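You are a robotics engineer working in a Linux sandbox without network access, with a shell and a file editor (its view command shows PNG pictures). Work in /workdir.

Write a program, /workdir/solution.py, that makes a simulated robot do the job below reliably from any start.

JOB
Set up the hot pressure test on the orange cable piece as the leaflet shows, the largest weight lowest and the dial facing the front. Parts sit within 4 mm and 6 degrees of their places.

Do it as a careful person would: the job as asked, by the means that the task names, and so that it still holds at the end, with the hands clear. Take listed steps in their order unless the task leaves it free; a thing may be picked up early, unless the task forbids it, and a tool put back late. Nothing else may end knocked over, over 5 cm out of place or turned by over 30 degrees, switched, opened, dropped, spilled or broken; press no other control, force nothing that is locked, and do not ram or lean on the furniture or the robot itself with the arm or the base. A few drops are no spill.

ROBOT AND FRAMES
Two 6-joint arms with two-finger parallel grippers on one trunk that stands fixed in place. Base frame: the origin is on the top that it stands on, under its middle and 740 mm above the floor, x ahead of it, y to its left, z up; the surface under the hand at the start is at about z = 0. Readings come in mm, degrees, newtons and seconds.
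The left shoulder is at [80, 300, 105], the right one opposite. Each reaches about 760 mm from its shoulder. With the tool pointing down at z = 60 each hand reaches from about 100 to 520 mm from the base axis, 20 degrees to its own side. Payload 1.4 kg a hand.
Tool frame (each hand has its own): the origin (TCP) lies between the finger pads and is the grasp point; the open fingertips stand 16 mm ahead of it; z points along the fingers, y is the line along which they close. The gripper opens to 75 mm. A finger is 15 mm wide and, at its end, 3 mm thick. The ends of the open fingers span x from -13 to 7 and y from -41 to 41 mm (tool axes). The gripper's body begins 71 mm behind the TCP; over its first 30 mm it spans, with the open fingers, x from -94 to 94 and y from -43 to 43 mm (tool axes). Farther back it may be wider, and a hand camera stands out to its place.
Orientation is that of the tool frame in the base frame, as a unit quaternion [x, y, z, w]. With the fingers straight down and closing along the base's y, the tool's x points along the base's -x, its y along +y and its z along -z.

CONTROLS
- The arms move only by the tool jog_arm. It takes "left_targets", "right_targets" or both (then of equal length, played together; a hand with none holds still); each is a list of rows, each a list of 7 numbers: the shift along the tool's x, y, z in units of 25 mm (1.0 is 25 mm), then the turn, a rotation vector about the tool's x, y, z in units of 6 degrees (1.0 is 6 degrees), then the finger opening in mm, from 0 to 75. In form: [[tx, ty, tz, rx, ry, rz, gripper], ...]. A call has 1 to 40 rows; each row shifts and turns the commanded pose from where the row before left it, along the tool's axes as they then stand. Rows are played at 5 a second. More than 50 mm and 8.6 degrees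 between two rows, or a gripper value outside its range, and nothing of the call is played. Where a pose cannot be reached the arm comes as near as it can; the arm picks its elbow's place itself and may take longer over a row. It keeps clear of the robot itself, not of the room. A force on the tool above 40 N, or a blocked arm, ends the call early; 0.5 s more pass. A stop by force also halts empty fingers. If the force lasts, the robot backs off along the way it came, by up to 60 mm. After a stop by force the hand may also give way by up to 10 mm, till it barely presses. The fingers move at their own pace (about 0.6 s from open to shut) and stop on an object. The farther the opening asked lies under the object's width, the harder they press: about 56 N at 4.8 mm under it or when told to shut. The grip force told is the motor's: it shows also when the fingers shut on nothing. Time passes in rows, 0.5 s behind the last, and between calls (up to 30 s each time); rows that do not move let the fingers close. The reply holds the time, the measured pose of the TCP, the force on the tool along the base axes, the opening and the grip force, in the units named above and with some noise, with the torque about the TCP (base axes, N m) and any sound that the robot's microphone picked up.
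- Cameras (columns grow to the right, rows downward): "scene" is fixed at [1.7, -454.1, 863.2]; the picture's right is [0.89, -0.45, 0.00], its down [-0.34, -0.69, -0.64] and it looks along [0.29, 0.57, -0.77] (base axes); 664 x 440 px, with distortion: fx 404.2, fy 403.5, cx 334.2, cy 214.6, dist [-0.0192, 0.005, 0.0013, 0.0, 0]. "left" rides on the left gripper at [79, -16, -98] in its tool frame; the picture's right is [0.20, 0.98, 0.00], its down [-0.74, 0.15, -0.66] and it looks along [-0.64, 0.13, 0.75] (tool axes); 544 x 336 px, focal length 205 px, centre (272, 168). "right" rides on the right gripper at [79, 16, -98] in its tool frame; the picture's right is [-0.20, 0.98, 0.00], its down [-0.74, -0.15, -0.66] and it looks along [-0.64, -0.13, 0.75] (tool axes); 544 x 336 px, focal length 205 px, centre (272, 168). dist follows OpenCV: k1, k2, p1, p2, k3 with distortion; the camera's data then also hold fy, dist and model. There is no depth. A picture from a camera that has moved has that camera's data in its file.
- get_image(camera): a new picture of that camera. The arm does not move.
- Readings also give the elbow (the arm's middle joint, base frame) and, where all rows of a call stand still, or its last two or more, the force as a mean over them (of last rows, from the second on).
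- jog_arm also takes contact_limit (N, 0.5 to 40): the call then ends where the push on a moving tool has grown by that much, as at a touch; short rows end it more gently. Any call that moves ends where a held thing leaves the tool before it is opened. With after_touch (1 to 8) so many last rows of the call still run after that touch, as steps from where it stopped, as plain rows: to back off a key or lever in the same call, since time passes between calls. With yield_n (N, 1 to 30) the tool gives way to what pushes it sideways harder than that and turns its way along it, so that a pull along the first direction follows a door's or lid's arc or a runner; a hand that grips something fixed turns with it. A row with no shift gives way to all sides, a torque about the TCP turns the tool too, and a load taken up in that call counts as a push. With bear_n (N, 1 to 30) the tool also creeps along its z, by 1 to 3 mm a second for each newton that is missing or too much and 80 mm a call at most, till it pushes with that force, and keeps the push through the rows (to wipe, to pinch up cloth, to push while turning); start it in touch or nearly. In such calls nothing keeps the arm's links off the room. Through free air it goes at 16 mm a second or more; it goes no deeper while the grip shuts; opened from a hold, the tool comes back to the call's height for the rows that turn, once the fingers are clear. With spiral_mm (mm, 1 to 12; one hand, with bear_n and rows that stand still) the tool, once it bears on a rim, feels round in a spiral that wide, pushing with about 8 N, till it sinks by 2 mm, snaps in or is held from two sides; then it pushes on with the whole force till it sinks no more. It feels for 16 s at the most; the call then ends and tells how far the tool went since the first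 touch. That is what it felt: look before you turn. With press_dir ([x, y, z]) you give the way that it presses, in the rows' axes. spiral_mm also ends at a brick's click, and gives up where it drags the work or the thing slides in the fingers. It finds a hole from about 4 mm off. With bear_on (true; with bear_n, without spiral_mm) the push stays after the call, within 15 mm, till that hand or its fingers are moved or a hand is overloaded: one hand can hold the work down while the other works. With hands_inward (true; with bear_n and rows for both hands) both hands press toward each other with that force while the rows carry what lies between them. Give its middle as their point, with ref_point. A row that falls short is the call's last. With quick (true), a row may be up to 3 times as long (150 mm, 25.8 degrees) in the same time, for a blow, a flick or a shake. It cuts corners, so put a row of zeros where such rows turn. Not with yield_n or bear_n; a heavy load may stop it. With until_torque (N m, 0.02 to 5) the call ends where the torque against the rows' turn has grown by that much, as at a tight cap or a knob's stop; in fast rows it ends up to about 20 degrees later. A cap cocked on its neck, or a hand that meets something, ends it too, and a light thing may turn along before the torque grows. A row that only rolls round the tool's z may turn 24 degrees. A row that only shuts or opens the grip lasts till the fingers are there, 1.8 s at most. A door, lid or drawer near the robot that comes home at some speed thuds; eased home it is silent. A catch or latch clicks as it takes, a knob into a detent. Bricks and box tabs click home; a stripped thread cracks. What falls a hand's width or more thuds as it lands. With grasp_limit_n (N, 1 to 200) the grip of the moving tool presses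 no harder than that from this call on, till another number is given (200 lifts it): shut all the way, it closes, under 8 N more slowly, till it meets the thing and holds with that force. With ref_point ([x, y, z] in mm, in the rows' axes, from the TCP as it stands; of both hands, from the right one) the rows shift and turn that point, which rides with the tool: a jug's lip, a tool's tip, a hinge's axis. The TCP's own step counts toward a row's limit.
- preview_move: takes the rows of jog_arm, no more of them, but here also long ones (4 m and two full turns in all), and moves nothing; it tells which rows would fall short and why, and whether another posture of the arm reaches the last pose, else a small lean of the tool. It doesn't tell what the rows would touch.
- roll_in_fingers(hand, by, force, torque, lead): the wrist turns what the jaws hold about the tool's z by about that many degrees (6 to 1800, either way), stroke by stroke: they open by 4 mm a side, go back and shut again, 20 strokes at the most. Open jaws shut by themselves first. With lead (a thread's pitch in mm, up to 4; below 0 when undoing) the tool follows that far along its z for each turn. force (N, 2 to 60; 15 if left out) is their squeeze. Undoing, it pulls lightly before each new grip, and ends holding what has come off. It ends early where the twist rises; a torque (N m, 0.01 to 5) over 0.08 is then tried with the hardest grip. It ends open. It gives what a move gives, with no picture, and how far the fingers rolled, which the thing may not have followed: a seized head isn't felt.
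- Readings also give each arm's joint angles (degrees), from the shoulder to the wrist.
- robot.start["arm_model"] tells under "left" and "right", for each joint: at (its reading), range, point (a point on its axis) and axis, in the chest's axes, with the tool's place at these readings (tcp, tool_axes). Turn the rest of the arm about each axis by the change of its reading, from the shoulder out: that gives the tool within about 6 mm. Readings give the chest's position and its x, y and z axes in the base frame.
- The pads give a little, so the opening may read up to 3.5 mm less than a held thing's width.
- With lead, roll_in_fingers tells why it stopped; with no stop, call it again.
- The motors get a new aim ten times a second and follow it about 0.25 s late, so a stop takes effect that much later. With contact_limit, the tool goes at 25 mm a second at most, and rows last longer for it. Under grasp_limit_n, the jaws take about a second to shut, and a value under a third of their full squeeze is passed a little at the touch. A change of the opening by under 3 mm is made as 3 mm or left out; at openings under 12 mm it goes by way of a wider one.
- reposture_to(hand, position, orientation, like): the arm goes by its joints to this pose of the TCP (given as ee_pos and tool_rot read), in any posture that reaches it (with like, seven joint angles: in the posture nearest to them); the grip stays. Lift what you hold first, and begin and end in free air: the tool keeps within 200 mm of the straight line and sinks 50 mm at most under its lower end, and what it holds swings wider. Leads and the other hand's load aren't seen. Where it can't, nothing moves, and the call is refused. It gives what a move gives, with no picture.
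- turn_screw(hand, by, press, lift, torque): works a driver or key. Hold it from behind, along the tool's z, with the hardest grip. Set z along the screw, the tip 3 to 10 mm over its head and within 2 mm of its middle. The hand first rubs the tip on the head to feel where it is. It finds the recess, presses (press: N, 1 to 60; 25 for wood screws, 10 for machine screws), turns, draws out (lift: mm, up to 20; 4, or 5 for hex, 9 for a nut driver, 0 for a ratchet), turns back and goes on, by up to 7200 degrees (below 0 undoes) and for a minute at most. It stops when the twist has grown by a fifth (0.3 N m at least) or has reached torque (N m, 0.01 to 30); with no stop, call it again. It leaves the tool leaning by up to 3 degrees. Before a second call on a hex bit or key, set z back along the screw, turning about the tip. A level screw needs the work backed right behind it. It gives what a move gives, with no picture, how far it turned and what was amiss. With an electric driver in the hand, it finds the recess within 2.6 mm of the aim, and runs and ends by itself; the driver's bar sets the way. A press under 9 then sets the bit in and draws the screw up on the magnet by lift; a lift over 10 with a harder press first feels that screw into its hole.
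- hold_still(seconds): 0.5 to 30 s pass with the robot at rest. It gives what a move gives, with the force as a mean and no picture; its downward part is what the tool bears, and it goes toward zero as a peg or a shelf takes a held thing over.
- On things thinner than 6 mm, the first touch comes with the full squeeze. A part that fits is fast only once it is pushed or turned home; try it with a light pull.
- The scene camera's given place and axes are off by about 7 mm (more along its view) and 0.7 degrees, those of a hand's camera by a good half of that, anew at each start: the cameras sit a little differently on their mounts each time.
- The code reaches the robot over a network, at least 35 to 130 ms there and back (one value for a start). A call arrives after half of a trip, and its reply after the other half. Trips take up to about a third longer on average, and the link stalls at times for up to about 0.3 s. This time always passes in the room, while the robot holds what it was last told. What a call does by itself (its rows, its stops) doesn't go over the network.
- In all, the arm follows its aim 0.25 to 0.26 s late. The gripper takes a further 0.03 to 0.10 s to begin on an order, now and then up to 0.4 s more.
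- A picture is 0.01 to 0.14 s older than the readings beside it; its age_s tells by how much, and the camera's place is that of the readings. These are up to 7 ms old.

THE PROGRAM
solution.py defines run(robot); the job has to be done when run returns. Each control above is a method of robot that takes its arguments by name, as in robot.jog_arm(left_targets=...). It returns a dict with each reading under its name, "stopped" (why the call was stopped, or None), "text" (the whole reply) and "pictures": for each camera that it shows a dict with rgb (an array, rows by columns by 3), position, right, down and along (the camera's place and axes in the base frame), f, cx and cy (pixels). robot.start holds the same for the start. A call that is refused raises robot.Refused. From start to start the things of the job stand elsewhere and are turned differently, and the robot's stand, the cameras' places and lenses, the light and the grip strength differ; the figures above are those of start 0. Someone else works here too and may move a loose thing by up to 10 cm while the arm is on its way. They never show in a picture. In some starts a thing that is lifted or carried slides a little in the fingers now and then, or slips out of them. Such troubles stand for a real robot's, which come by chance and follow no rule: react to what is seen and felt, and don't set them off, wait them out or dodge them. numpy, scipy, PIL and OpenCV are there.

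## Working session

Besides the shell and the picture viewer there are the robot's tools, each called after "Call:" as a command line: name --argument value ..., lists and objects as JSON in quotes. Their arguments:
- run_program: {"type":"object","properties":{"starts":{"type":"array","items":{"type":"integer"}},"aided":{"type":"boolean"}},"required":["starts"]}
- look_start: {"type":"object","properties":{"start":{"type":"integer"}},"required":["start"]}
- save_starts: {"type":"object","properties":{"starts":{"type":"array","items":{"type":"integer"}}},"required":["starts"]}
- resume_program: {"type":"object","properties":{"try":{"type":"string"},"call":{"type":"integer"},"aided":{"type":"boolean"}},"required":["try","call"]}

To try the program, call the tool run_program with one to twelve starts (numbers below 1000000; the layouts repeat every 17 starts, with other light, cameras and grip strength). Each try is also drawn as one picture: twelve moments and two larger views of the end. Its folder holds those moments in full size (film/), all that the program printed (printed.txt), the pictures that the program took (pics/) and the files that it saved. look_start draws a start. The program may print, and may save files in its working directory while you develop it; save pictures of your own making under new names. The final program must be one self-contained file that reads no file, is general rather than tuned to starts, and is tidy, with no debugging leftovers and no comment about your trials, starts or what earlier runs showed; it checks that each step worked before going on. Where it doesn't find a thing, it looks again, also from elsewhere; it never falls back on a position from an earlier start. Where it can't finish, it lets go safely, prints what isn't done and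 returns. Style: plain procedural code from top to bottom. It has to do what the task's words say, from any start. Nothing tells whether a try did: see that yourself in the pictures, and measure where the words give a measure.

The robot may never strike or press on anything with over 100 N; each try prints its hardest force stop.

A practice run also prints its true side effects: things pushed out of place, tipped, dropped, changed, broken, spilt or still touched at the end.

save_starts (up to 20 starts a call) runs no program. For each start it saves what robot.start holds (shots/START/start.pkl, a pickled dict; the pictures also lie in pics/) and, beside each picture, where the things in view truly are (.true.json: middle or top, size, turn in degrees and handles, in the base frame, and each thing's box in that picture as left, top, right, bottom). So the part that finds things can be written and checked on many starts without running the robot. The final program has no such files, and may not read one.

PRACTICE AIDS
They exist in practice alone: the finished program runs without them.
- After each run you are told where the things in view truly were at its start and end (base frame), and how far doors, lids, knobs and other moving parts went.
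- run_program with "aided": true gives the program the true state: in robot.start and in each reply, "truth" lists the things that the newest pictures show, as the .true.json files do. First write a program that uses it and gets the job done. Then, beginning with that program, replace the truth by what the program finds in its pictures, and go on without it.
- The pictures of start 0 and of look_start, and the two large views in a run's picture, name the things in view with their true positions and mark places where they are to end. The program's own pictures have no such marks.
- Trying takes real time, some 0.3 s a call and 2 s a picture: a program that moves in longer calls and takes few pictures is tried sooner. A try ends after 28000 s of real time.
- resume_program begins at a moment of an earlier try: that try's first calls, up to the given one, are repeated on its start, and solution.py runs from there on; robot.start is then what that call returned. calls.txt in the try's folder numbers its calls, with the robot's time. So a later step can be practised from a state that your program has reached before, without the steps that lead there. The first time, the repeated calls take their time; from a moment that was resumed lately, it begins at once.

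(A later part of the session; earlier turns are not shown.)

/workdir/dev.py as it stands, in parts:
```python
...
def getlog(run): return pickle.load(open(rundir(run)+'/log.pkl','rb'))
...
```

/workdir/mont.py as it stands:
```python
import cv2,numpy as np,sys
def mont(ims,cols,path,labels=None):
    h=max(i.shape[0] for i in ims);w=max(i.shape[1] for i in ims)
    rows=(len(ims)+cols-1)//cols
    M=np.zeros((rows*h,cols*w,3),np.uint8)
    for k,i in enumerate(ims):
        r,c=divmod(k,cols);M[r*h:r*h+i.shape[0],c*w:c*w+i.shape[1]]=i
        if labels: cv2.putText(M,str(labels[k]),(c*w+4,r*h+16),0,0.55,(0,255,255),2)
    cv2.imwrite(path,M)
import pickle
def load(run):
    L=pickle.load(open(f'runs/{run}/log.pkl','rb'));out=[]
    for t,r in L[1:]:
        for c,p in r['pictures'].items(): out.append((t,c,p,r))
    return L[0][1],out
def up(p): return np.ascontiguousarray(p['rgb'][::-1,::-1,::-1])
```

```bash
cd /workdir; cat src/d_job.py; cat wrap.py; cat dev.py; cat sim.py; cat ed.py
```

```text
# ---------------------------------------------------------------- grasps and seats

def grasps(point, azimuths, leans, width, best_lean, room=None, extra=0):
    """Tool poses that pinch a thing at this point. room is how far below it the fingertips may go."""
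    table = []
    for azimuth in azimuths:
        for lean in leans:
            cos, sin = np.cos(np.radians(lean)), abs(np.sin(np.radians(lean)))
            for depth in (0, 5, 9, 12.5) if room is None else [max(16.5 + (6.5 * sin - room) / cos, 0)]:
                pose = shift(*point) @ turn('z', azimuth) @ turn('y', -lean) @ DOWN @ shift(z=-depth)
                table.append((pose, width, extra + ((lean - best_lean) / 25) ** 2 + 0.3 * depth * (room is None)))
    return table


ROUND, HALVES = turn('z', np.arange(0, 360, 15)), turn('z', np.array([0, 180]))
THICKNESS = dict(zip(WEIGHTS, (12, 9.5, 8)))
GRASPS = {
    'cable': [grasp for x in (-39, 39) for grasp in grasps((x, 0, 0), [0], range(-30, 61, 15), 22, 15)],
    'yoke': grasps((0, 0, 60), range(0, 180, 15), range(-105, 106, 15), 10, 20),
    'bridge': grasps((0, 0, 6), [0], range(-40, 41, 10), 24, 10, 5)
    + grasps((0, 0, 17), range(0, 180, 15), range(-30, 31, 10), 17, 10, 4, 4),
    'gauge': grasps((0, 0, 21), [-90, 90], range(-130, 131, 10), 53, 50),
}
GRASPS.update({name: grasps((0, 0, 100), [0], range(-110, 111, 10), 12, 20) for name in RODS})
GRASPS.update({name: grasps((0, 0, THICKNESS[name] / 2), [0], range(-30, 36, 5), width, 5, THICKNESS[name] / 2 - 1)
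               for name, width in zip(WEIGHTS, (52, 42, 32))})
# The turns that leave a thing as it was.
SAME = {name: ROUND for name in RODS + WEIGHTS}
SAME.update(yoke=HALVES, bridge=HALVES, gauge=ROUND[:1],
            cable=(HALVES[:, None] @ turn('x', np.arange(0, 360, 15))).reshape(-1, 4, 4))
SEAT_HEIGHT = {'cable': 45.6, 'yoke': 56.5, 'large weight': 80.5, 'medium weight': 92.5, 'small weight': 102,
               'bridge': 151, 'gauge': 187, 'outer rod': 14, 'inner rod': 14}
# How far above its seat a part first meets what guides it.
ENTRY = {'cable': 9, 'yoke': 106.5, 'large weight': 51, 'medium weight': 39, 'small weight': 29.5,
         'bridge': 16, 'gauge': 40, 'outer rod': 28, 'inner rod': 28}


def front_frame():
    """The base's pose, turned so that its label is on the side of -y."""
    return pose_of('base') @ turn('z', 0 if ROOM['front'] >= 0 else 180)


def seat_of(name):
    """Where a part belongs."""
    socket = THINGS[name].get('socket', 0)
    return front_frame() @ shift(socket, 0, SEAT_HEIGHT[name]) @ turn('z', 90 * (name == 'cable'))


def mouth_of(name):
    """Where a part has to be as it first meets what guides it."""
    pose = seat_of(name) @ shift(z=ENTRY[name])
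    if name in ('yoke', 'bridge'):
        tops = np.array([pose_of(rod)[:3] @ [0, 0, 153, 1] for rod in RODS])
        x, y, _ = (tops[1] - tops[0]) @ pose[:3, :3]
        return frame(tops.mean(0), pose[:3, :3]) @ turn('z', np.degrees(np.arctan(y / x))) @ shift(z=-4 * (name == 'yoke'))
    if name in WEIGHTS:
        return frame(pose_of('yoke')[:3] @ [0, 0, 75, 1], pose[:3, :3])
    if name == 'gauge':
        return frame(pose_of('bridge')[:3] @ [0, 0, 22, 1], pose[:3, :3]) @ shift(z=54)
    return pose


def offset_from(name, goal):
    """How far (mm) and how much turned (degrees) a part is from a goal pose."""
    steps = step_between(goal @ SAME[name], pose_of(name))
    if len(SAME[name]) > 2:
        axis = goal[:3, 0 if name == 'cable' else 2]
        steps[:, 3:] -= np.outer(steps[:, 3:] @ axis, axis)
    return np.linalg.norm(steps[0, :3]), np.linalg.norm(steps[:, 3:], axis=1).min()


def seated(name):
    apart, turned = offset_from(name, seat_of(name))
    return name in present() and THINGS[name]['on'] not in ARMS and apart < 3.5 and turned < 4.5


# ---------------------------------------------------------------- planning

def rate(hand, name, poses, grasp, gap, lift):
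    """Merit of taking or leaving a thing at these poses with these grasps; below 0 it can't be done."""
    tools = poses @ grasp
    shape = tools.shape[:-2]
    tools, gap = tools.reshape(-1, 4, 4), np.broadcast_to(gap, shape).ravel()
    way = np.stack([tools @ shift(z=-back) for back in (0, 20, 45)] + [shift(z=lift * k) @ tools for k in (0.5, 1)], 1)
    merit = np.full(len(tools), -99.)
    rows = np.flatnonzero((tools[:, 2, 2] < 0.2) & (joint_room(angles_for(hand, tools)) > 1))
    if not len(rows):
        return merit.reshape(shape)
    q = angles_for(hand, way[rows])
    room = joint_room(q).min(1)
    for width in np.unique(gap):
        some = np.flatnonzero((gap[rows] == width) & (room > 1))
        if len(some):
            clear = clearance(hand, q[some].reshape(-1, 6), width, [name, OTHER[hand]]).reshape(-1, 5)
            clear = (clear - [0, 1, 2, 2, 2]).min(1)
            stretch = np.maximum(55 - q[some, :, 2].min(1), 0) / 8 + np.abs(q[some, 0, 4]) / 30
            merit[rows[some]] = np.where(clear > 2.5, np.maximum(30 - 60 / np.clip(clear, 2.5, 30) - stretch
                                                                 - 12 / np.minimum(room[some], 12), 0), clear - 10)
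    return merit.reshape(shape)


def self_clearance(name, grasp, width):
    """How far the open hand stays from the thing that it is to grasp."""
    balls = hand_balls('left', min(width + 20, 75))
    points = carry(grasp @ shift(z=-np.array([0, 20, 45])), balls[:, :3])
    return (np.min([distance(solid, points) for solid in SHAPES[name]], 0) - balls[:, 3]).min()


def lift_of(name):
    """How far a thing has to go straight up to be free."""
    on = THINGS[name]['on']
    return 52 if on == 'holder' else ENTRY[name] + 10 if on == 'base' else 30


def plan(name, start, goals, rise_at_goal):
    """The best hand and grasp to take a thing from start to one of the goals: merit, hand, tool in thing, width."""
    table = [grasp for grasp in GRASPS[name] if self_clearance(name, *grasp[:2]) > 4]
    poses, widths, costs = (np.array(column) for column in zip(*table))
    best = (0, None, None, None)
    for hand in SIDE:
        taking = rate(hand, name, (start @ SAME[name])[:, None], poses, np.minimum(widths + 20, 75), lift_of(name))
        able = np.flatnonzero(taking.max(0) > 0)
        if len(able):
            leaving = rate(hand, name, goals[:, None], poses[able], widths[able] + 10, rise_at_goal).max(0)
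            merit = np.where(leaving > 0, 50 + taking.max(0)[able] + leaving - costs[able], 0)
            k = able[merit.argmax()]
            if merit.max() > best[0]:
                best = merit.max(), hand, SAME[name][taking[:, k].argmax()] @ poses[k], widths[k]
    return best


# ---------------------------------------------------------------- handling

def attach(name, on, pose, spread, pivot):
    """Put a thing on a new bearer. Its spread holds for shifts along and turns about the pivot's axes."""
    put(name, on, pose, np.zeros(6))
    slopes = step_between(pose, pivot @ nudge(0.01 * np.diag(spread)) @ inverse(pivot) @ pose) / 0.01
    COVARIANCE[SLOT[name], SLOT[name]] = slopes.T @ slopes


def backed_off(hand, tool, gap, ignore):
    """The tool drawn back along its z as far as is free, up to 75 mm."""
    poses = tool @ shift(z=-np.arange(20, 76, 5))
    q = angles_for(hand, poses)
    free = joint_room(q) > 1
    free[free] = clearance(hand, q[free], gap, ignore) > 3
    return poses[max(np.append(free, False).argmin() - 1, 0)]


def pick(robot, name, hand, grasp, width):
    """Take a thing and lift it free. False if it is not where it was, or does not stay in the fingers."""
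    planned, opening = pose_of(name) @ grasp, min(width + 20, 75)
    above = backed_off(hand, planned, opening, [OTHER[hand]])
    if ARMS[hand]['opening'] != opening:
        grip(robot, hand, opening)
    if not go(robot, hand, angles_for(hand, above)):
        return False
    for back in (28, 0, 0):
        if look(robot, hand)['seen'].get(name) is False:
            break
        tool = pose_of(name) @ grasp
        tool = nearest_same(name, tool, grasp, planned)
        trace('pick', name, back, 'off', step_between(planned, tool), 'to go', step_between(pose_of(hand), tool))  # dev
        if np.linalg.norm(step_between(planned, tool)[:3]) > 14 or not settle(robot, hand, tool @ shift(z=-back), 1.3):
            break
    else:
        in_hand = inverse(pose_of(hand)) @ pose_of(name)
        grip(robot, hand, 0)
        trace('gap', ARMS[hand]['gap'], width)  # dev
        if width - 5 < ARMS[hand]['gap'] < width + 2.5:
            lift = lift_of(name)
            attach(name, hand, in_hand, [1.2, 1.5, 1.2, 2, 3, 2], np.eye(4))
            slide(robot, hand, shift(z=lift) @ pose_of(hand), free=False)
            return True
        grip(robot, hand, opening)
    slide(robot, hand, above)
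    return False


def nearest_same(name, tool, grasp, planned):
    """Of the tool poses that hold a round thing alike, the one turned most like the planned one."""
    if len(SAME[name]) <= 2:
        options = tool @ inverse(grasp) @ SAME[name] @ grasp
    else:
        spins = turn('x' if name == 'cable' else 'z', np.arange(360))
        flips = HALVES if name == 'cable' else HALVES[:1]
        options = tool @ inverse(grasp) @ (flips[:, None] @ spins).reshape(-1, 4, 4) @ grasp
    return options[np.linalg.norm(step_between(planned, options)[:, 3:], axis=1).argmin()]


def let_go(robot, name, hand, on, spread):
    """Open the fingers and draw the hand back."""
    pose, opening = pose_of(name), min(ARMS[hand]['gap'] + 12, 75)
    grip(robot, hand, opening)
    attach(name, on, inverse(pose_of(on)) @ pose, spread, inverse(pose_of(on)) @ pose)
    slide(robot, hand, backed_off(hand, pose_of(hand), opening, [name]))


def place(robot, name, hand):
    """Bring the held part over its seat, line it up by the camera and lower it in."""
    look(robot, hand)
    grasp = inverse(pose_of(name)) @ pose_of(hand)
    merit = rate(hand, name, seat_of(name) @ SAME[name], grasp, ARMS[hand]['gap'] + 10, ENTRY[name] + 12)
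    spin = SAME[name][merit.argmax()]
    trace('place', name, 'merit', merit.max())  # dev

    def tool_at(pose, up=0):
        return pose @ shift(z=up) @ spin @ inverse(pose_of(name)) @ pose_of(hand)

    tip = (inverse(pose_of(hand)) @ pose_of(name))[:3] @ [0, 0, -54 * (name == 'gauge'), 1]
    if not go(robot, hand, np.clip(angles_for(hand, tool_at(mouth_of(name), 22)), LOWEST + 2, HIGHEST - 2)):
        return False
    for up in (10, 3, 3):
        look(robot, hand)
        trace('over', step_between(mouth_of(name) @ spin, pose_of(name)))  # dev
        settle(robot, hand, tool_at(mouth_of(name), up), 2 if up > 5 else 0.6, tip)
    trace('before', step_between(mouth_of(name) @ spin, pose_of(name)), ARMS[hand]['force'])  # dev
    slide(robot, hand, tool_at(mouth_of(name), -9), 3, free=False)
    trace('entered', step_between(mouth_of(name) @ spin, pose_of(name)), ARMS[hand]['force'])  # dev
    look(robot, hand)
    trace('seen', step_between(mouth_of(name) @ spin, pose_of(name)), ARMS[hand]['force'])  # dev
    if step_between(mouth_of(name), pose_of(name))[2] > -4:
        return False
    slide(robot, hand, tool_at(seat_of(name), -4), 5, free=False)
    trace('down', step_between(seat_of(name) @ spin, pose_of(name)), ARMS[hand]['force'])  # dev
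    look(robot, hand)
    trace('seen', step_between(seat_of(name) @ spin, pose_of(name)), ARMS[hand]['force'])  # dev
    let_go(robot, name, hand, 'base', [1.5, 1.5, 3, 1.5, 1.5, 2])
    look(robot, hand)
    trace('after', step_between(seat_of(name) @ spin, pose_of(name)), seated(name))  # dev
    return True


def run(robot):
    set_up(robot.start)
    for hand in SIDE:
        interpret(hand, robot.start['pictures'][hand]['rgb'])
    for hand in SIDE:
        rise(robot, hand)
        look(robot, hand)
    explore(robot, NAMES, ramp(FOOT_DISTANCE, 680, 560) * ramp(FOOT_DISTANCE, 50, 80), 25)
    trace('found', present(), ROOM['front'])  # dev
    for name in ('outer rod', 'inner rod', 'cable', 'yoke', *WEIGHTS, 'bridge', 'gauge'):
        if name in RODS:
            THINGS[name]['socket'] = 55 if name == 'outer rod' else -55
        for attempt in range(3):
            merit, hand, grasp, width = plan(name, pose_of(name), seat_of(name) @ SAME[name], ENTRY[name] + 12)
            trace('plan', name, merit, hand, width)  # dev
            if hand and pick(robot, name, hand, grasp, width):
                break
        else:
            return
        if not place(robot, name, hand):
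            return


# ================================================================ dev wrapper
import pickle, time, traceback
np.set_printoptions(precision=1, suppress=True, linewidth=200)
LOG = []; NCALL = [0]; T0 = time.time(); TRUTH = {}
def trace(*a):
    print('[%d %.0fs]' % (NCALL[0], time.process_time()), *[round(float(x), 2) if isinstance(x, (float, np.floating)) else x for x in a], flush=True)
def state():
    return pickle.dumps(dict(MEAN=MEAN, COVARIANCE=COVARIANCE.astype(np.float64), ARMS=ARMS, THINGS=THINGS, ROOM={k: (v.astype(np.float16) if isinstance(v, np.ndarray) else v) for k, v in ROOM.items()}))
class Logged:
    def __init__(s, r): s.r = r; s.start = r.start; s.Refused = r.Refused
    def __getattr__(s, n):
        f = getattr(s.r, n)
        def g(**k):
            r = f(**k); NCALL[0] += 1
            LOG.append((n, k, dict(r), NCALL[0]))
            return r
        return g
_run, _interpret = run, interpret
STATES = []
def interpret(hand, rgb):
    import zlib
    STATES.append((NCALL[0], hand, zlib.compress(state(), 1)))
    p = _interpret(hand, rgb)
    if DEBUG: trace('   look', len(STATES) - 1, hand[0], ' '.join('%s%s%.0f/%d' % (n[:3], {True: '+', False: '-', None: '?'}[v], 100 * p['fits'][n]['score'], p['fits'][n]['count']) for n, v in p['seen'].items() if n in p['fits'] and (v is not None or p['fits'][n]['count'] > 14)))
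    return p
DEBUG = True
def run(robot):
    try:
        _run(Logged(robot))
    except Exception:
        traceback.print_exc(file=__import__('sys').stdout)
    finally:
        trace('end')
        pickle.dump(dict(start=dict(robot.start), log=LOG, states=STATES, final=state()), open('log.pkl', 'wb'))
import sys,pickle,time,types,glob,os
import numpy as np,cv2
from mont import *
np.set_printoptions(precision=2,suppress=True,linewidth=170)
def fresh(parts='abcdef'):
    m=types.ModuleType('S');src=''.join(open(f).read() for f in sorted(glob.glob('/workdir/src/?_*.py')) if os.path.basename(f)[0] in parts)
    open('/tmp/S.py','w').write(src);m.trace=lambda *a:None;exec(compile(src,'/tmp/S.py','exec'),m.__dict__);return m
TN={'base':'pressure rig base','holder':'drilled plywood holder','rest':'plywood yoke rest','bridge':'gauge bridge','cable':'cable test piece','yoke':'load yoke','large weight':'large ring weight','medium weight':'medium ring weight','small weight':'small ring weight','gauge':'dent gauge','outer rod':'guide rod','inner rod':'guide rod'}
def err(S,name,truth):
    T=S.pose_of(name);e=S.corners(S.SHAPES[name]);c=S.carry(T,[(e.min(0)+e.max(0))/2])[0]
    ts=[t for t in truth if t['name']==TN[name]]
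    if not ts: return None
    t=min(ts,key=lambda t:np.linalg.norm(c-t['centre']));yaw=np.degrees(np.arctan2(T[1,0],T[0,0]))
    dy=0 if 'weight' in name or 'rod' in name else (yaw-t['yaw']+90)%180-90
    return np.r_[c-t['centre']+[0,0,11*(name=='rest')],dy,np.degrees(np.arccos(abs(T[2,2])))-t['tilt']]
def draw(S,pic,rgb,s=2,names=None):
    im=cv2.resize(np.ascontiguousarray(rgb[...,::-1]),None,fx=s,fy=s,interpolation=cv2.INTER_CUBIC);h=pic['hand'];txt=[]
    def one(n,T,col,label):
        P,_,sd,_=S.contour(pic,S.SHAPES[n],T,S.scenery(h,[o for o in S.THINGS if o!=n and not S.THINGS[o]['lost']]));uv=S.project(h,S.carry(T,P))
        for u in uv: cv2.circle(im,tuple(((u+.5)*s*16-8).round().astype(int)),int(5*s),col,-1,cv2.LINE_AA,4)
        if len(uv): txt.append((label,uv.mean(0)*s,col))
    for n in S.THINGS:
        if names and n not in names: continue
        f=pic['fits'].get(n,{});ok=pic['seen'].get(n)
        one(n,S.inverse(S.camera_of(h))@S.pose_of(n),(255,0,255) if ok else (255,255,0) if ok is None else (0,0,255),'%s %.2f/%d'%(n[:3],f.get('score',0),f.get('count',0)))
    for r in pic.get('tried',[]):
        if r['count'] and pic['fits'].get(r['name']) is not r: one(r['name'],r['pose'],(0,255,255),'?%s %.2f'%(r['name'][:3],r['merit']))
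    im=np.ascontiguousarray(im[::-1,::-1])
    for l,u,col in txt: cv2.putText(im,l,(int(im.shape[1]-u[0])-30,int(im.shape[0]-u[1])-22),0,.42,col,1,cv2.LINE_AA)
    return im
import zlib,json
def restore(S,blob):
    d=pickle.loads(blob);S.MEAN[:]=d['MEAN'];S.COVARIANCE[:]=d['COVARIANCE']
    for k in('ARMS','THINGS','ROOM'):
        getattr(S,k).clear();getattr(S,k).update({a:(b.astype(float) if isinstance(b,np.ndarray) else b) for a,b in d[k].items()})
def rundir(run): return sorted(glob.glob(f'/workdir/runs/{run}'))[-1]
def getlog(run): return pickle.load(open(rundir(run)+'/log.pkl','rb'))
def at_look(S,D,k):
    n,h,b=D['states'][k];restore(S,zlib.decompress(b))
    r=D['start'] if n==0 else [l for l in D['log'] if l[3]==n][0][2]
    return h,r['pictures'][h]['rgb']
def truth_of(s):
    T={}
    for f in glob.glob(f'/workdir/shots/{s}/pics/*.true.json'):
        for t in json.load(open(f))['things']: T[(t['name'],tuple(t['centre']))]=t
    return list(T.values())
from dev import *
def world(s,seed=0):
    S=fresh();st=pickle.load(open(f'shots/{s}/start.pkl','rb'));S.set_up(st);T=truth_of(s);rnd=np.random.default_rng(seed)
    for n in S.NAMES:
        if n in S.RODS:
            continue
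        ts=[t for t in T if t['name']==TN[n]]
        if not ts: print('no',n);continue
        t=ts[0];lie=np.eye(4)
        if n=='gauge': lie=S.turn('x',-90 if s!=3 else 90)
        if n=='yoke': lie=S.turn('x',t['tilt'])
        R=S.turn('z',t['yaw']+(180*rnd.integers(2) if n=='gauge' else 0))@lie;e=S.corners(S.SHAPES[n]);c=(e.min(0)+e.max(0))/2
        p=np.array(t['centre'],float)-R[:3,:3]@c
        if n in('rest','base'): p[2]=0
        S.put(n,None,S.frame(p)@R,np.zeros(6))
    for n,x in zip(S.RODS,(-60,-10)): S.put(n,'holder',S.shift(x,0,6),np.zeros(6))
    G=S.GRID;blocked=np.zeros(G.shape[:2],bool)
    for t in T:
        if t['name']=='leaflet':
            L=S.carry(S.inverse(S.frame([*t['centre'][:2],0])@S.turn('z',t['yaw'])),G);blocked|=((abs(L[...,0])<220)&(L[...,1]>-96))|(L[...,1]>130)
    S.ROOM['space']=10*(S.distance_transform_edt(~blocked)-S.distance_transform_edt(blocked));S.ROOM['front']=1
    for h in S.SIDE: S.ARMS[h]['q']=S.TUCKED+0
    return S
def desc(S,h,T):
    z=T[:3,2];return 'tilt%.0f'%np.degrees(np.arccos(-z[2]))
if __name__=='__main__':
  for s in map(int,sys.argv[1].split(',')):
    S=world(s);out=[];t0=time.time()
    for n in ('outer rod','inner rod','cable','yoke',*S.WEIGHTS,'bridge','gauge'):
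        if n not in S.THINGS: continue
        if n in S.RODS: S.THINGS[n]['socket']=55 if n=='outer rod' else -55
        m,h,g,w=S.plan(n,S.pose_of(n),S.seat_of(n)@S.SAME[n],S.ENTRY[n]+12)
        out.append(n[:3]+(':--------' if not h else ':%s%.0f/%s'%(h[0],m-50,desc(S,h,S.seat_of(n)@g)[4:])+('B' if w==17 else '')))
        if 'base' in S.THINGS: S.put(n,'base',S.inverse(S.pose_of('base'))@S.seat_of(n),np.zeros(6))
    print(s,' '.join(out),'%.0fs'%(time.time()-t0),flush=True)
import glob
def rep(old,new,count=1):
    hit=[f for f in glob.glob('/workdir/src/?_*.py') if old in open(f).read()]
    assert len(hit)==1,(len(hit),old[:70])
    s=open(hit[0]).read();assert count==0 or s.count(old)==count,(s.count(old),old[:70]);open(hit[0],'w').write(s.replace(old,new))
def func(name,new):
    import re
    for f in glob.glob('/workdir/src/?_*.py'):
        s=open(f).read();m=re.search(r'^def '+name+r'\(.*?(?=\n\n\n|\n*\Z)',s,re.S|re.M)
        if m: open(f,'w').write(s[:m.start()]+new.strip('\n')+s[m.end():] if new.strip() else s[:m.start()]+s[m.end():].lstrip('\n'));return
    raise KeyError(name)
```

```bash
cd /workdir; cat e2.py | head -60; ls runs; cat see.py crop.py; cat runs/012_start13/printed.txt | cut -c1-170 | tail -120
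```

```text
def _run(robot):
    set_up(robot.start); ROOM['space'] = np.full(HOME.shape, 500.)
    for hand in SIDE: rise(robot, hand)
    for hand in SIDE: travel(robot, hand, TUCKED)
    rnd = np.random.default_rng(0); out = []
    for it in range(260):
        hand = 'left' if it % 2 else 'right'; s = SIDE[hand]
        while True:
            c = [(60, 300 * s), (60, 300 * s), (60, -300 * s), (-20, 0)][rnd.integers(4)]
            a = rnd.uniform(0, 6.3); p = np.array([*(c + rnd.uniform(40, 110) * np.array([np.cos(a), np.sin(a)])), rnd.uniform(15, 60)])
            T = frame(p) @ turn('z', rnd.uniform(0, 360)) @ turn('y', -rnd.uniform(0, 45)) @ DOWN @ turn('z', rnd.choice([0, 0, 0, 180, 90, -90]))
            d = np.array([np.cos(a), np.sin(a), rnd.uniform(0, 1)])
            way = frame(np.outer(np.linspace(170, 0, 28), unit(d))) @ T
            q = angles_for(hand, way)
            if joint_room(q).min() < 3 or np.abs(np.diff(q, axis=0)).max() > 12: continue
            pre = np.linspace(ARMS[hand]['q'], q[0], 13)[1:-1]
            if clearance(hand, np.vstack([pre, q[:1]]), 75, floor=-100).min() > 60: break
        Q = np.vstack([pre, q]); chain = np.array([ARMS[hand]['command'], *(arm_foot(hand) @ links(Q)[-1])])
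        steps = step_between(np.eye(4), inverse(chain[:-1]) @ chain[1:]) / ROW_UNITS; gap = float(rnd.choice([20, 75]))
        try: r = robot.preview_move(**{hand + '_targets': np.c_[steps, np.full(len(steps), gap)].tolist()})
        except robot.Refused as e: print('refused', e); continue
        out.append((hand, Q, gap, r['text']))
        if it < 3: print(r['text'][-700:], list(r))
    pickle.dump(out, open('pv.pkl', 'wb'))
002_start1
003_start3
004_start3
005_start0
006_start15
007_start15
008_start1
008_start11
008_start13
008_start14
008_start15
008_start2
008_start3
008_start4
008_start5
008_start6
009_start0
010_start0
011_start0
011_start1
012_start0
012_start1
012_start13
012_start9
013_start0
from dev import *
# python see.py RUN k1,k2[,..] [scale] [raw]
S=fresh();D=getlog(sys.argv[1]);ims=[];sc=float(sys.argv[3]) if len(sys.argv)>3 else 1.4
for k in map(int,sys.argv[2].split(',')):
    h,rgb=at_look(S,D,k);pic=S.interpret(h,rgb)
    ims.append(draw(S,pic,rgb,sc) if len(sys.argv)<5 else cv2.resize(np.ascontiguousarray(rgb[::-1,::-1,::-1]),None,fx=sc,fy=sc,interpolation=cv2.INTER_CUBIC))
mont(ims,min(2 if sc>1.05 else 3,len(ims)),'v/a.png',sys.argv[2].split(','))
from dev import *
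# python crop.py name run:k,k run:k ... ; zoomed raw + overlay
S=fresh();name=[n for n in S.NAMES if n.startswith(sys.argv[1])][0];ims=[]
for a in sys.argv[2:]:
    run,ks=a.split(':');D=getlog(run)
    for k in map(int,ks.split(',')):
        h,rgb=at_look(S,D,k);pic=S.interpret(h,rgb)
        T=S.inverse(S.camera_of(h))@S.pose_of(name);uv=S.project(h,S.carry(T,S.corners(S.SHAPES[name])))
        lo=np.maximum(uv.min(0)-10,0).astype(int);hi=np.minimum(uv.max(0)+10,[544,336]).astype(int);s=min(760/(hi-lo)[0],420/(hi-lo)[1])
        im=cv2.resize(np.ascontiguousarray((255*(rgb[lo[1]:hi[1],lo[0]:hi[0],::-1]/255.)**.7).astype(np.uint8)),None,fx=s,fy=s,interpolation=cv2.INTER_CUBIC)
        P,_,sd,_=S.contour(pic,S.SHAPES[name],T,S.scenery(h,[o for o in S.present() if o!=name]))
        for u in S.project(h,S.carry(T,P)): cv2.circle(im,tuple(((u-lo+.5)*s*16-8).round().astype(int)),18,(255,0,255),-1,cv2.LINE_AA,4)
        ims.append(im[::-1,::-1])
mont(ims,2 if max(i.shape[1] for i in ims)>450 else 4,'v/a.png')
[175 34s] place yoke merit 23.99
[178 35s]    look 61 l hol+97/34 yok+75/449 gau-22/39 out+63/21 inn+54/28
[178 35s] over [-3.1  5.4 12.6  2.4  1.4 -0.4]
[184 36s]    look 62 l hol+98/34 yok+75/450 gau?4/21 out+75/26 inn+60/34
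[184 36s] over [-0.7 -0.3  7.4  0.3  0.4  0. ]
[190 36s]    look 63 l hol+96/34 yok+74/450 gau?1/15 out+60/26 inn+51/36
[190 36s] over [-0.2 -1.3  4.9 -0.3 -0.1 -0.1]
[195 37s] before [ 0.4  0.3  1.1  0.1  0.2 -0. ] [-0.2 -0.5 -1.7]
[196 37s] entered [-1.3  0.2 -9.8 -0.   0.2 -0.1] [ 0.8 -1.  -2.2]
[197 37s]    look 64 l hol+98/39 yok+75/450 out+66/25 inn-45/33
[197 37s] seen [-1.5  0.4 -8.8 -0.   0.1 -0. ] [ 0.8 -1.  -2.2]
[198 37s] down [ 0.1 -1.5 -1.5  0.1 -0.1 -0.1] [-1.  -0.5 -1.5]
[199 38s]    look 65 l bas+77/209 hol+94/78 res+85/60 cab+97/91 yok+83/433 out+60/100 inn+84/88
[199 38s] seen [-0.7 -0.8  0.  -0.1  0.1 -0.1] [-1.  -0.5 -1.5]
[202 38s]    look 66 l bas+94/30 hol+96/80 cab+93/16 yok+91/254 gau?47/19 out+88/60 inn+87/73
[202 38s] after [-1.4 -0.8  0.   0.2  0.9 -0.2] True
[202 38s] plan large weight 93.3 right 52
[206 39s]    look 67 r res+76/60 lar+98/85 sma+84/55
[206 39s] pick large weight 28 off [-0.1 -0.3 -0.   0.   0.  -0.4] to go [ -7.5 -20.2 -70.4  -0.1   0.2  -0.6]
[208 39s]    look 68 r res+90/38 lar+99/107 sma+93/70
[208 39s] pick large weight 0 off [-0.3 -0.3 -0.   0.1 -0.  -0.2] to go [ -3.8  -7.2 -25.4  -0.2  -0.5   0.3]
[211 39s]    look 69 r res+98/21 lar+97/125 sma+93/83
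[211 39s] pick large weight 0 off [-0.4 -0.4 -0.   0.1 -0.1  0.1] to go [-1.7  0.8 -0.2  0.3  0.1  0.5]
[213 39s] gap 50.0 52
[215 40s]    look 70 r res+95/36 lar+95/83 sma+90/68
[215 40s] place large weight merit 23.98
[218 41s]    look 71 r bas+65/115 hol+97/69 bri+96/94 cab+98/81 yok+87/83 lar+95/82 out+79/29 inn+84/26
[218 41s] over [-4.   1.4 19.2  0.1  0.4  0.2]
[221 42s]    look 72 r bas+69/122 hol+93/82 bri+95/93 cab+99/87 yok+92/82 lar+93/82 out+78/30 inn+86/34
[221 42s] over [-0.1 -0.7  7.2 -0.1  0.1  0.1]
[227 42s]    look 73 r bas+67/118 hol+92/82 bri+96/94 cab+97/92 yok+91/79 lar+91/82 out+84/30 inn+95/37
[227 42s] over [ 1.3  0.2  1.7  0.2 -0.2 -0.2]
[229 42s] before [ 0.  -0.4  3.5  0.   0.1 -0.2] [-0.7  0.6 -2.6]
[230 42s] entered [ -0.    0.4 -10.4   0.    0.1   0.2] [2.1 1.8 0.4]
[231 43s]    look 74 r bas+66/111 hol+99/81 bri+95/90 cab+99/94 yok+87/80 lar+87/75 out+94/38 inn+95/47
[231 43s] seen [  0.5  -0.2 -10.7  -0.    0.1   0.1] [2.1 1.8 0.4]
[232 43s] down [-0.2  0.2 -1.3 -0.   0.1 -0. ] [2.4 1.  2. ]
[233 44s]    look 75 r bas+65/112 hol+95/33 bri+94/83 cab+98/89 yok+87/132 lar+74/50 out+83/57
[233 44s] seen [ 1.1 -0.5 -1.6 -0.1  0.  -0.2] [2.4 1.  2. ]
[236 44s]    look 76 r bas+68/106 hol+97/84 bri+95/81 cab+97/77 yok+85/129 lar+73/75 out+83/39 inn+94/53
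[236 44s] after [ 1.  -0.5 -2.5  0.2  0.3 -0.2] True
[236 44s] plan medium weight 92.59 right 42
[238 45s]    look 77 r bas+56/100 res+97/79 yok+90/49 med+85/71 sma+98/28 out+84/20
[238 45s] pick medium weight 28 off [ 0.1  0.4  0.1  0.1  0.  -0.4] to go [ 10.3  -6.7 -74.    0.4   0.3  -0. ]
[241 45s]    look 78 r bas+91/75 res+97/50 med+90/89 sma+98/22
[241 45s] pick medium weight 0 off [0.1 0.4 0.1 0.2 0.1 0.5] to go [  3.9  -3.4 -27.4   0.1  -0.2   1. ]
[244 45s]    look 79 r bas+86/69 res+98/33 med+94/102 sma+96/19
[244 45s] pick medium weight 0 off [ 0.1  0.4  0.   0.3  0.2 -0.1] to go [-0.1 -0.1 -0.2  0.4 -0.1 -0.4]
[245 45s] gap 40.8 42
[247 46s]    look 80 r bas+95/67 res+98/40 med+98/66 sma+98/41
[247 46s] place medium weight merit 22.48
[250 47s]    look 81 r bas+72/89 hol+91/74 bri+94/93 cab+97/65 yok+75/70 lar+86/69 med+90/61 out+68/47 inn+75/33
[250 47s] over [-1.7  0.  20.8  0.5  0.1  0.3]
[252 47s]    look 82 r bas+63/94 hol+99/67 bri+95/95 cab+99/69 yok+68/63 lar+74/59 med+92/54 out+70/50 inn+88/40
[252 47s] over [ 1.  -0.8  8.5 -0.4  0.1  0.2]
[258 48s]    look 83 r bas+63/85 hol+98/64 bri+94/95 cab+98/67 yok+71/61 lar+75/53 med+92/53 out+74/53 inn+90/44
[258 48s] over [0.1 0.  2.1 0.1 0.1 0. ]
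[258 48s] before [0.1 0.  2.1 0.1 0.1 0. ] [2.5 1.5 1. ]
[259 48s] entered [-0.1  0.6 -8.3  0.1 -0.   0.2] [2.1 0.7 0.3]
[260 49s]    look 84 r bas+67/84 hol+98/64 bri+93/100 cab+95/62 yok+65/63 lar+74/49 med+93/49 out+76/56 inn+95/51
[260 49s] seen [ 0.4 -0.1 -8.4  0.1 -0.1  0. ] [2.1 0.7 0.3]
[261 49s] down [-0.3  0.1 -1.5 -0.  -0.4  0. ] [1.2 0.6 2.7]
[262 49s]    look 85 r bas+67/95 hol+98/19 bri+95/105 cab+93/62 yok+74/151 lar+68/23 med+71/27 out+78/66 inn+91/34
[262 49s] seen [ 0.8 -0.6 -1.9  0.  -0.4  0. ] [1.2 0.6 2.7]
[265 50s]    look 86 r bas+67/104 hol+97/71 bri+93/91 cab+95/64 yok+78/129 lar+98/42 med+89/27 out+72/46 inn+85/53
[265 50s] after [ 1.4 -1.1 -2.3 -0.2 -0.2  0. ] True
[265 50s] plan small weight 92.59 right 32
[268 50s]    look 87 r res+94/147 sma+94/55 gau-35/51
[268 50s] pick small weight 28 off [ 0.2 -0.  -0.1 -0.   0.   0.5] to go [  7.6 -11.5 -75.4   0.2   0.5   0.5]
[270 51s]    look 88 r res+89/146 sma+94/69
[270 51s] pick small weight 0 off [ 0.3 -0.  -0.2  0.   0.  -0.1] to go [  1.4  -4.9 -26.9  -0.    0.2  -0.3]
[274 51s]    look 89 r res+95/90 sma+93/82
[274 51s] pick small weight 0 off [ 0.3 -0.1 -0.2  0.  -0.  -0.2] to go [-1.2 -1.4  1.4  0.1 -0.2 -0.1]
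[278 51s] gap 30.0 32
[280 52s]    look 90 r res+92/155 sma+96/39
[280 52s] place small weight merit 21.62
[282 52s]    look 91 r bas+76/107 hol+93/92 res+90/120 cab+96/35 yok+90/168 lar+94/64 med+88/31 sma+98/39 out+92/58 inn+88/56
[282 52s] over [-0.6 -1.  20.5 -0.8 -0.1  0. ]
[284 53s]    look 92 r bas+63/118 hol+94/93 res+90/121 cab+92/59 yok+89/162 lar+96/64 med+85/27 sma+87/34 out+86/61 inn+92/60
[284 53s] over [-1.1  0.3  9.4  0.   0.1 -0.1]
[289 53s]    look 93 r bas+66/119 hol+94/91 res+88/121 cab+82/65 yok+89/165 lar+94/67 med+84/25 sma+88/30 out+88/63 inn+86/62
[289 53s] over [ 0.3  0.3  2.8 -0.   0.2 -0.1]
[289 53s] before [ 0.3  0.3  2.8 -0.   0.2 -0.1] [-1.3 -1.8 -1.3]
[290 53s] entered [ 0.3  1.  -8.4  0.1  0.1  0.1] [2.3 0.3 0.7]
[291 54s]    look 94 r bas+67/128 hol+92/92 res+89/118 cab+84/87 yok+82/162 lar+96/69 med+75/18 sma+88/34 out+91/62 inn+81/67
[291 54s] seen [ 0.6  0.4 -8.8  0.   0.1 -0. ] [2.3 0.3 0.7]
[292 54s] down [ 0.9 -1.  -1.2 -0.1  0.   0.1] [1.8 1.1 1.8]
[293 55s]    look 95 r bas+69/160 hol+94/86 res+91/120 cab+81/101 yok+92/192 lar+94/65 sma+82/22 out+94/50 inn+71/75
[293 55s] seen [ 1.  -1.5 -1.4 -0.1  0.1  0. ] [1.8 1.1 1.8]
[296 55s]    look 96 r bas+69/113 hol+94/97 res+91/116 cab+84/60 yok+92/146 lar+91/59 med+83/15 sma+89/21 out+92/55 inn+88/57
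[296 55s] after [ 0.9 -1.4 -1.3  0.1  0.3  0. ] True
[296 56s] plan bridge 96.37 right 17
[299 56s]    look 97 r hol+87/27 bri+70/157
[299 56s] pick bridge 28 off [ 0. -0. -0. -0.  0.  0.] to go [-20.9  18.3 -71.   -0.5   0.1   0. ]
[301 57s]    look 98 r bri+78/174
[301 57s] pick bridge 0 off [ 0.1 -0.  -0.  -0.1  0.1  0. ] to go [ -9.1   7.4 -26.9  -0.1   0.6   0.1]
[304 57s]    look 99 r bri+75/203
[304 57s] pick bridge 0 off [ 0.1  0.  -0.  -0.2  0.1  0. ] to go [-0.4  1.1  1.8  0.1  0.1  0.2]
[310 57s] gap 16.0 17
[312 57s]    look 100 r bri+59/163
[312 57s] place bridge merit 25.32
[314 58s]    look 101 r bas+83/73 hol+93/54 bri+76/163 cab+95/26 yok+84/72 lar+93/50 sma+85/17 out+58/17 inn+81/37
[314 58s] over [ 1.5 -5.  19.2 -0.5  0.2 -0.3]
[317 59s]    look 102 r bas+82/77 hol+94/57 bri+73/165 cab+96/31 yok+85/77 lar+96/46 inn+94/31
[317 59s] over [ 1.3 -1.3  7.7 -0.3 -0.1 -0.1]
[322 60s]    look 103 r bas+79/72 hol+97/54 bri+76/165 cab+98/37 yok+82/74 lar+94/45 sma+91/15 out?45/16 inn+86/28
[322 60s] over [ 0.1 -0.3  3.1  0.  -0.1  0.1]
[322 60s] before [ 0.1 -0.3  3.1  0.  -0.1  0.1] [-1.9 -0.2 -3.5]
[323 60s] entered [-1.3 -0.1 -8.8 -0.1  0.1  0.1] [1.9 1.1 0.1]
[324 60s]    look 104 r bas+76/78 hol+97/52 bri+74/167 cab+92/48 yok+81/80 lar+93/38 sma+73/15 out?38/16 inn+85/20
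[324 60s] seen [-0.7 -0.8 -9.5 -0.1  0.2  0.2] [1.9 1.1 0.1]
[325 60s] down [ 1.2  0.5 -2.4 -0.  -0.1  0.1] [2.3 0.6 1.6]
[326 61s]    look 105 r bas+80/78 hol+99/51 bri+76/171 cab+94/46 yok+85/80 lar+98/39 sma+89/15 out+54/22 inn+90/17
[326 61s] seen [ 2.2 -0.5 -2.8 -0.  -0.1  0.2] [2.3 0.6 1.6]
[329 62s]    look 106 r bas+88/59 hol+94/71 bri+93/171 cab+98/27 yok+82/40 lar+94/29
[329 62s] after [ 1.3 -0.4 -3.   0.9 -0.4 -0. ] True
[329 62s] plan gauge 0 None None
[329 62s] plan gauge 0 None None
[329 62s] plan gauge 0 None None
[329 62s] end
```

View /workdir/runs/012_start13/film.png

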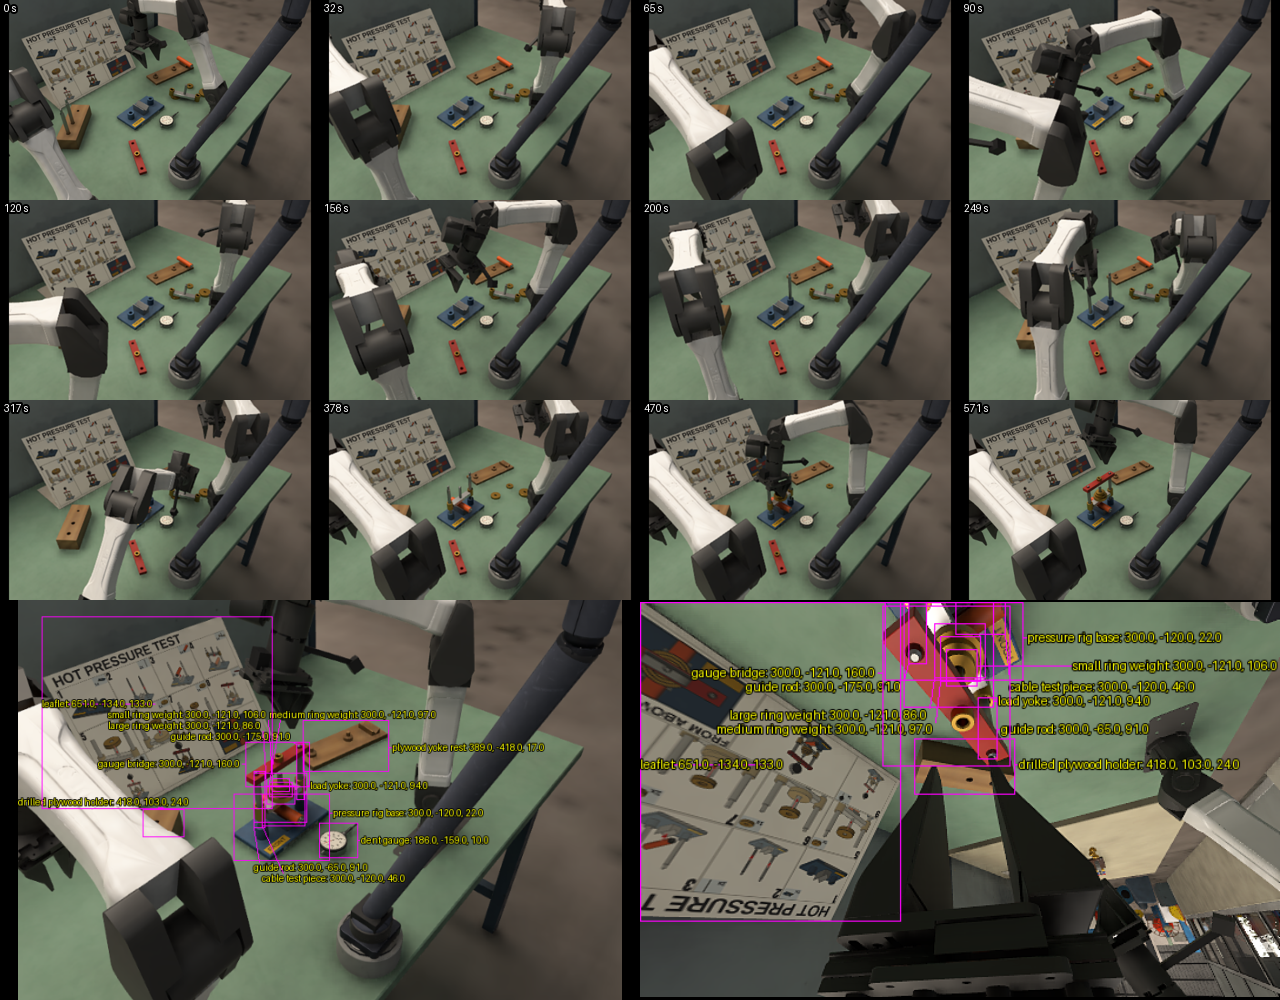

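```bash
cd /workdir; cat > /tmp/q.py <<'E'
from dev import *
for r in ('012_start0','012_start9','012_start1'):
    D=getlog(r);n=0
    for l in D['log']:
        t=l[2]['text']
        if 'reach' in t or l[2].get('stopped'):
            print(r,l[3],[x for x in t.split('\n') if 'reach' in x or 'stop' in x.lower()],l[2]['stopped']);n+=1
            if n>1:break
print(D['log'][5][2]['text'])
E
OMP_NUM_THREADS=1 PYTHONPATH=. python /tmp/q.py; cat t9.sh; sed -n 1,60p t9.py
```

```text
export OMP_NUM_THREADS=1; python t9.py 1,2,3,4,5 > /tmp/o1 & python t9.py 6,11,13,14,15 > /tmp/o2; wait; cat /tmp/o1 /tmp/o2
from dev import *
for s in sys.argv[1].split(','):
    S=fresh();st,L=load(f'008_start{s}');S.set_up(st);truth=list(st['truth']);ims=[];t0=time.time()
    for t,c,p,r in L: truth+=r.get('truth',[])
    for t,c,p,r in L:
        if c=='scene': continue
        S.take_readings(r);pic=S.interpret(c,p['rgb'])
        if len(sys.argv)>2: ims.append(draw(S,pic,p['rgb'],1.5))
    print('start',s,'%.0fs'%(time.time()-t0),'front %.0f'%S.ROOM.get('front',0),'seat',S.MEAN[24:27],S.MEAN[54:57],'missing',[n for n in S.NAMES if n not in S.THINGS],'lost',[n for n in S.THINGS if S.THINGS[n]['lost']])
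    E={n:err(S,n,truth) for n in S.THINGS};m=np.median(list(E.values()),0);print('   ',m.round(),[(n,(e-m).round()) for n,e in E.items() if np.abs(e-m)[2:].max()>2.5 or np.abs(e-m).max()>12])
    if ims: mont([ims[int(k)] for k in sys.argv[2].split(',')],2,'v/a.png')Traceback (most recent call last):
  File "/tmp/q.py", line 1, in <module>
    from dev import *
  File "/workdir/dev.py", line 2, in <module>
    import numpy as np,cv2
ModuleNotFoundError: No module named 'cv2'
```

```bash
cd /workdir; echo $PYTHONPATH; cp /tmp/q.py q.py; OMP_NUM_THREADS=1 python q.py
```

```text
012_start0 250 ["left hand out of reach, approached as far as the arm can: row 3 (row 3: the arm would meet the robot's body; short by 7.0 mm and 0.0 degrees)"] None
012_start0 251 ["left hand out of reach, approached as far as the arm can: row 3 (row 3: the arm would meet the robot's body; short by 4.0 mm and 0.0 degrees)"] None
012_start9 171 ["right hand out of reach, approached as far as the arm can: row 17 (row 17: the arm would meet the robot's body; short by 6.0 mm and 2.0 degrees)"] None
012_start9 173 ["right hand out of reach, approached as far as the arm can: row 2 (row 2: the arm would meet the robot's body; short by 4.0 mm and 0.0 degrees)"] None
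taken
```

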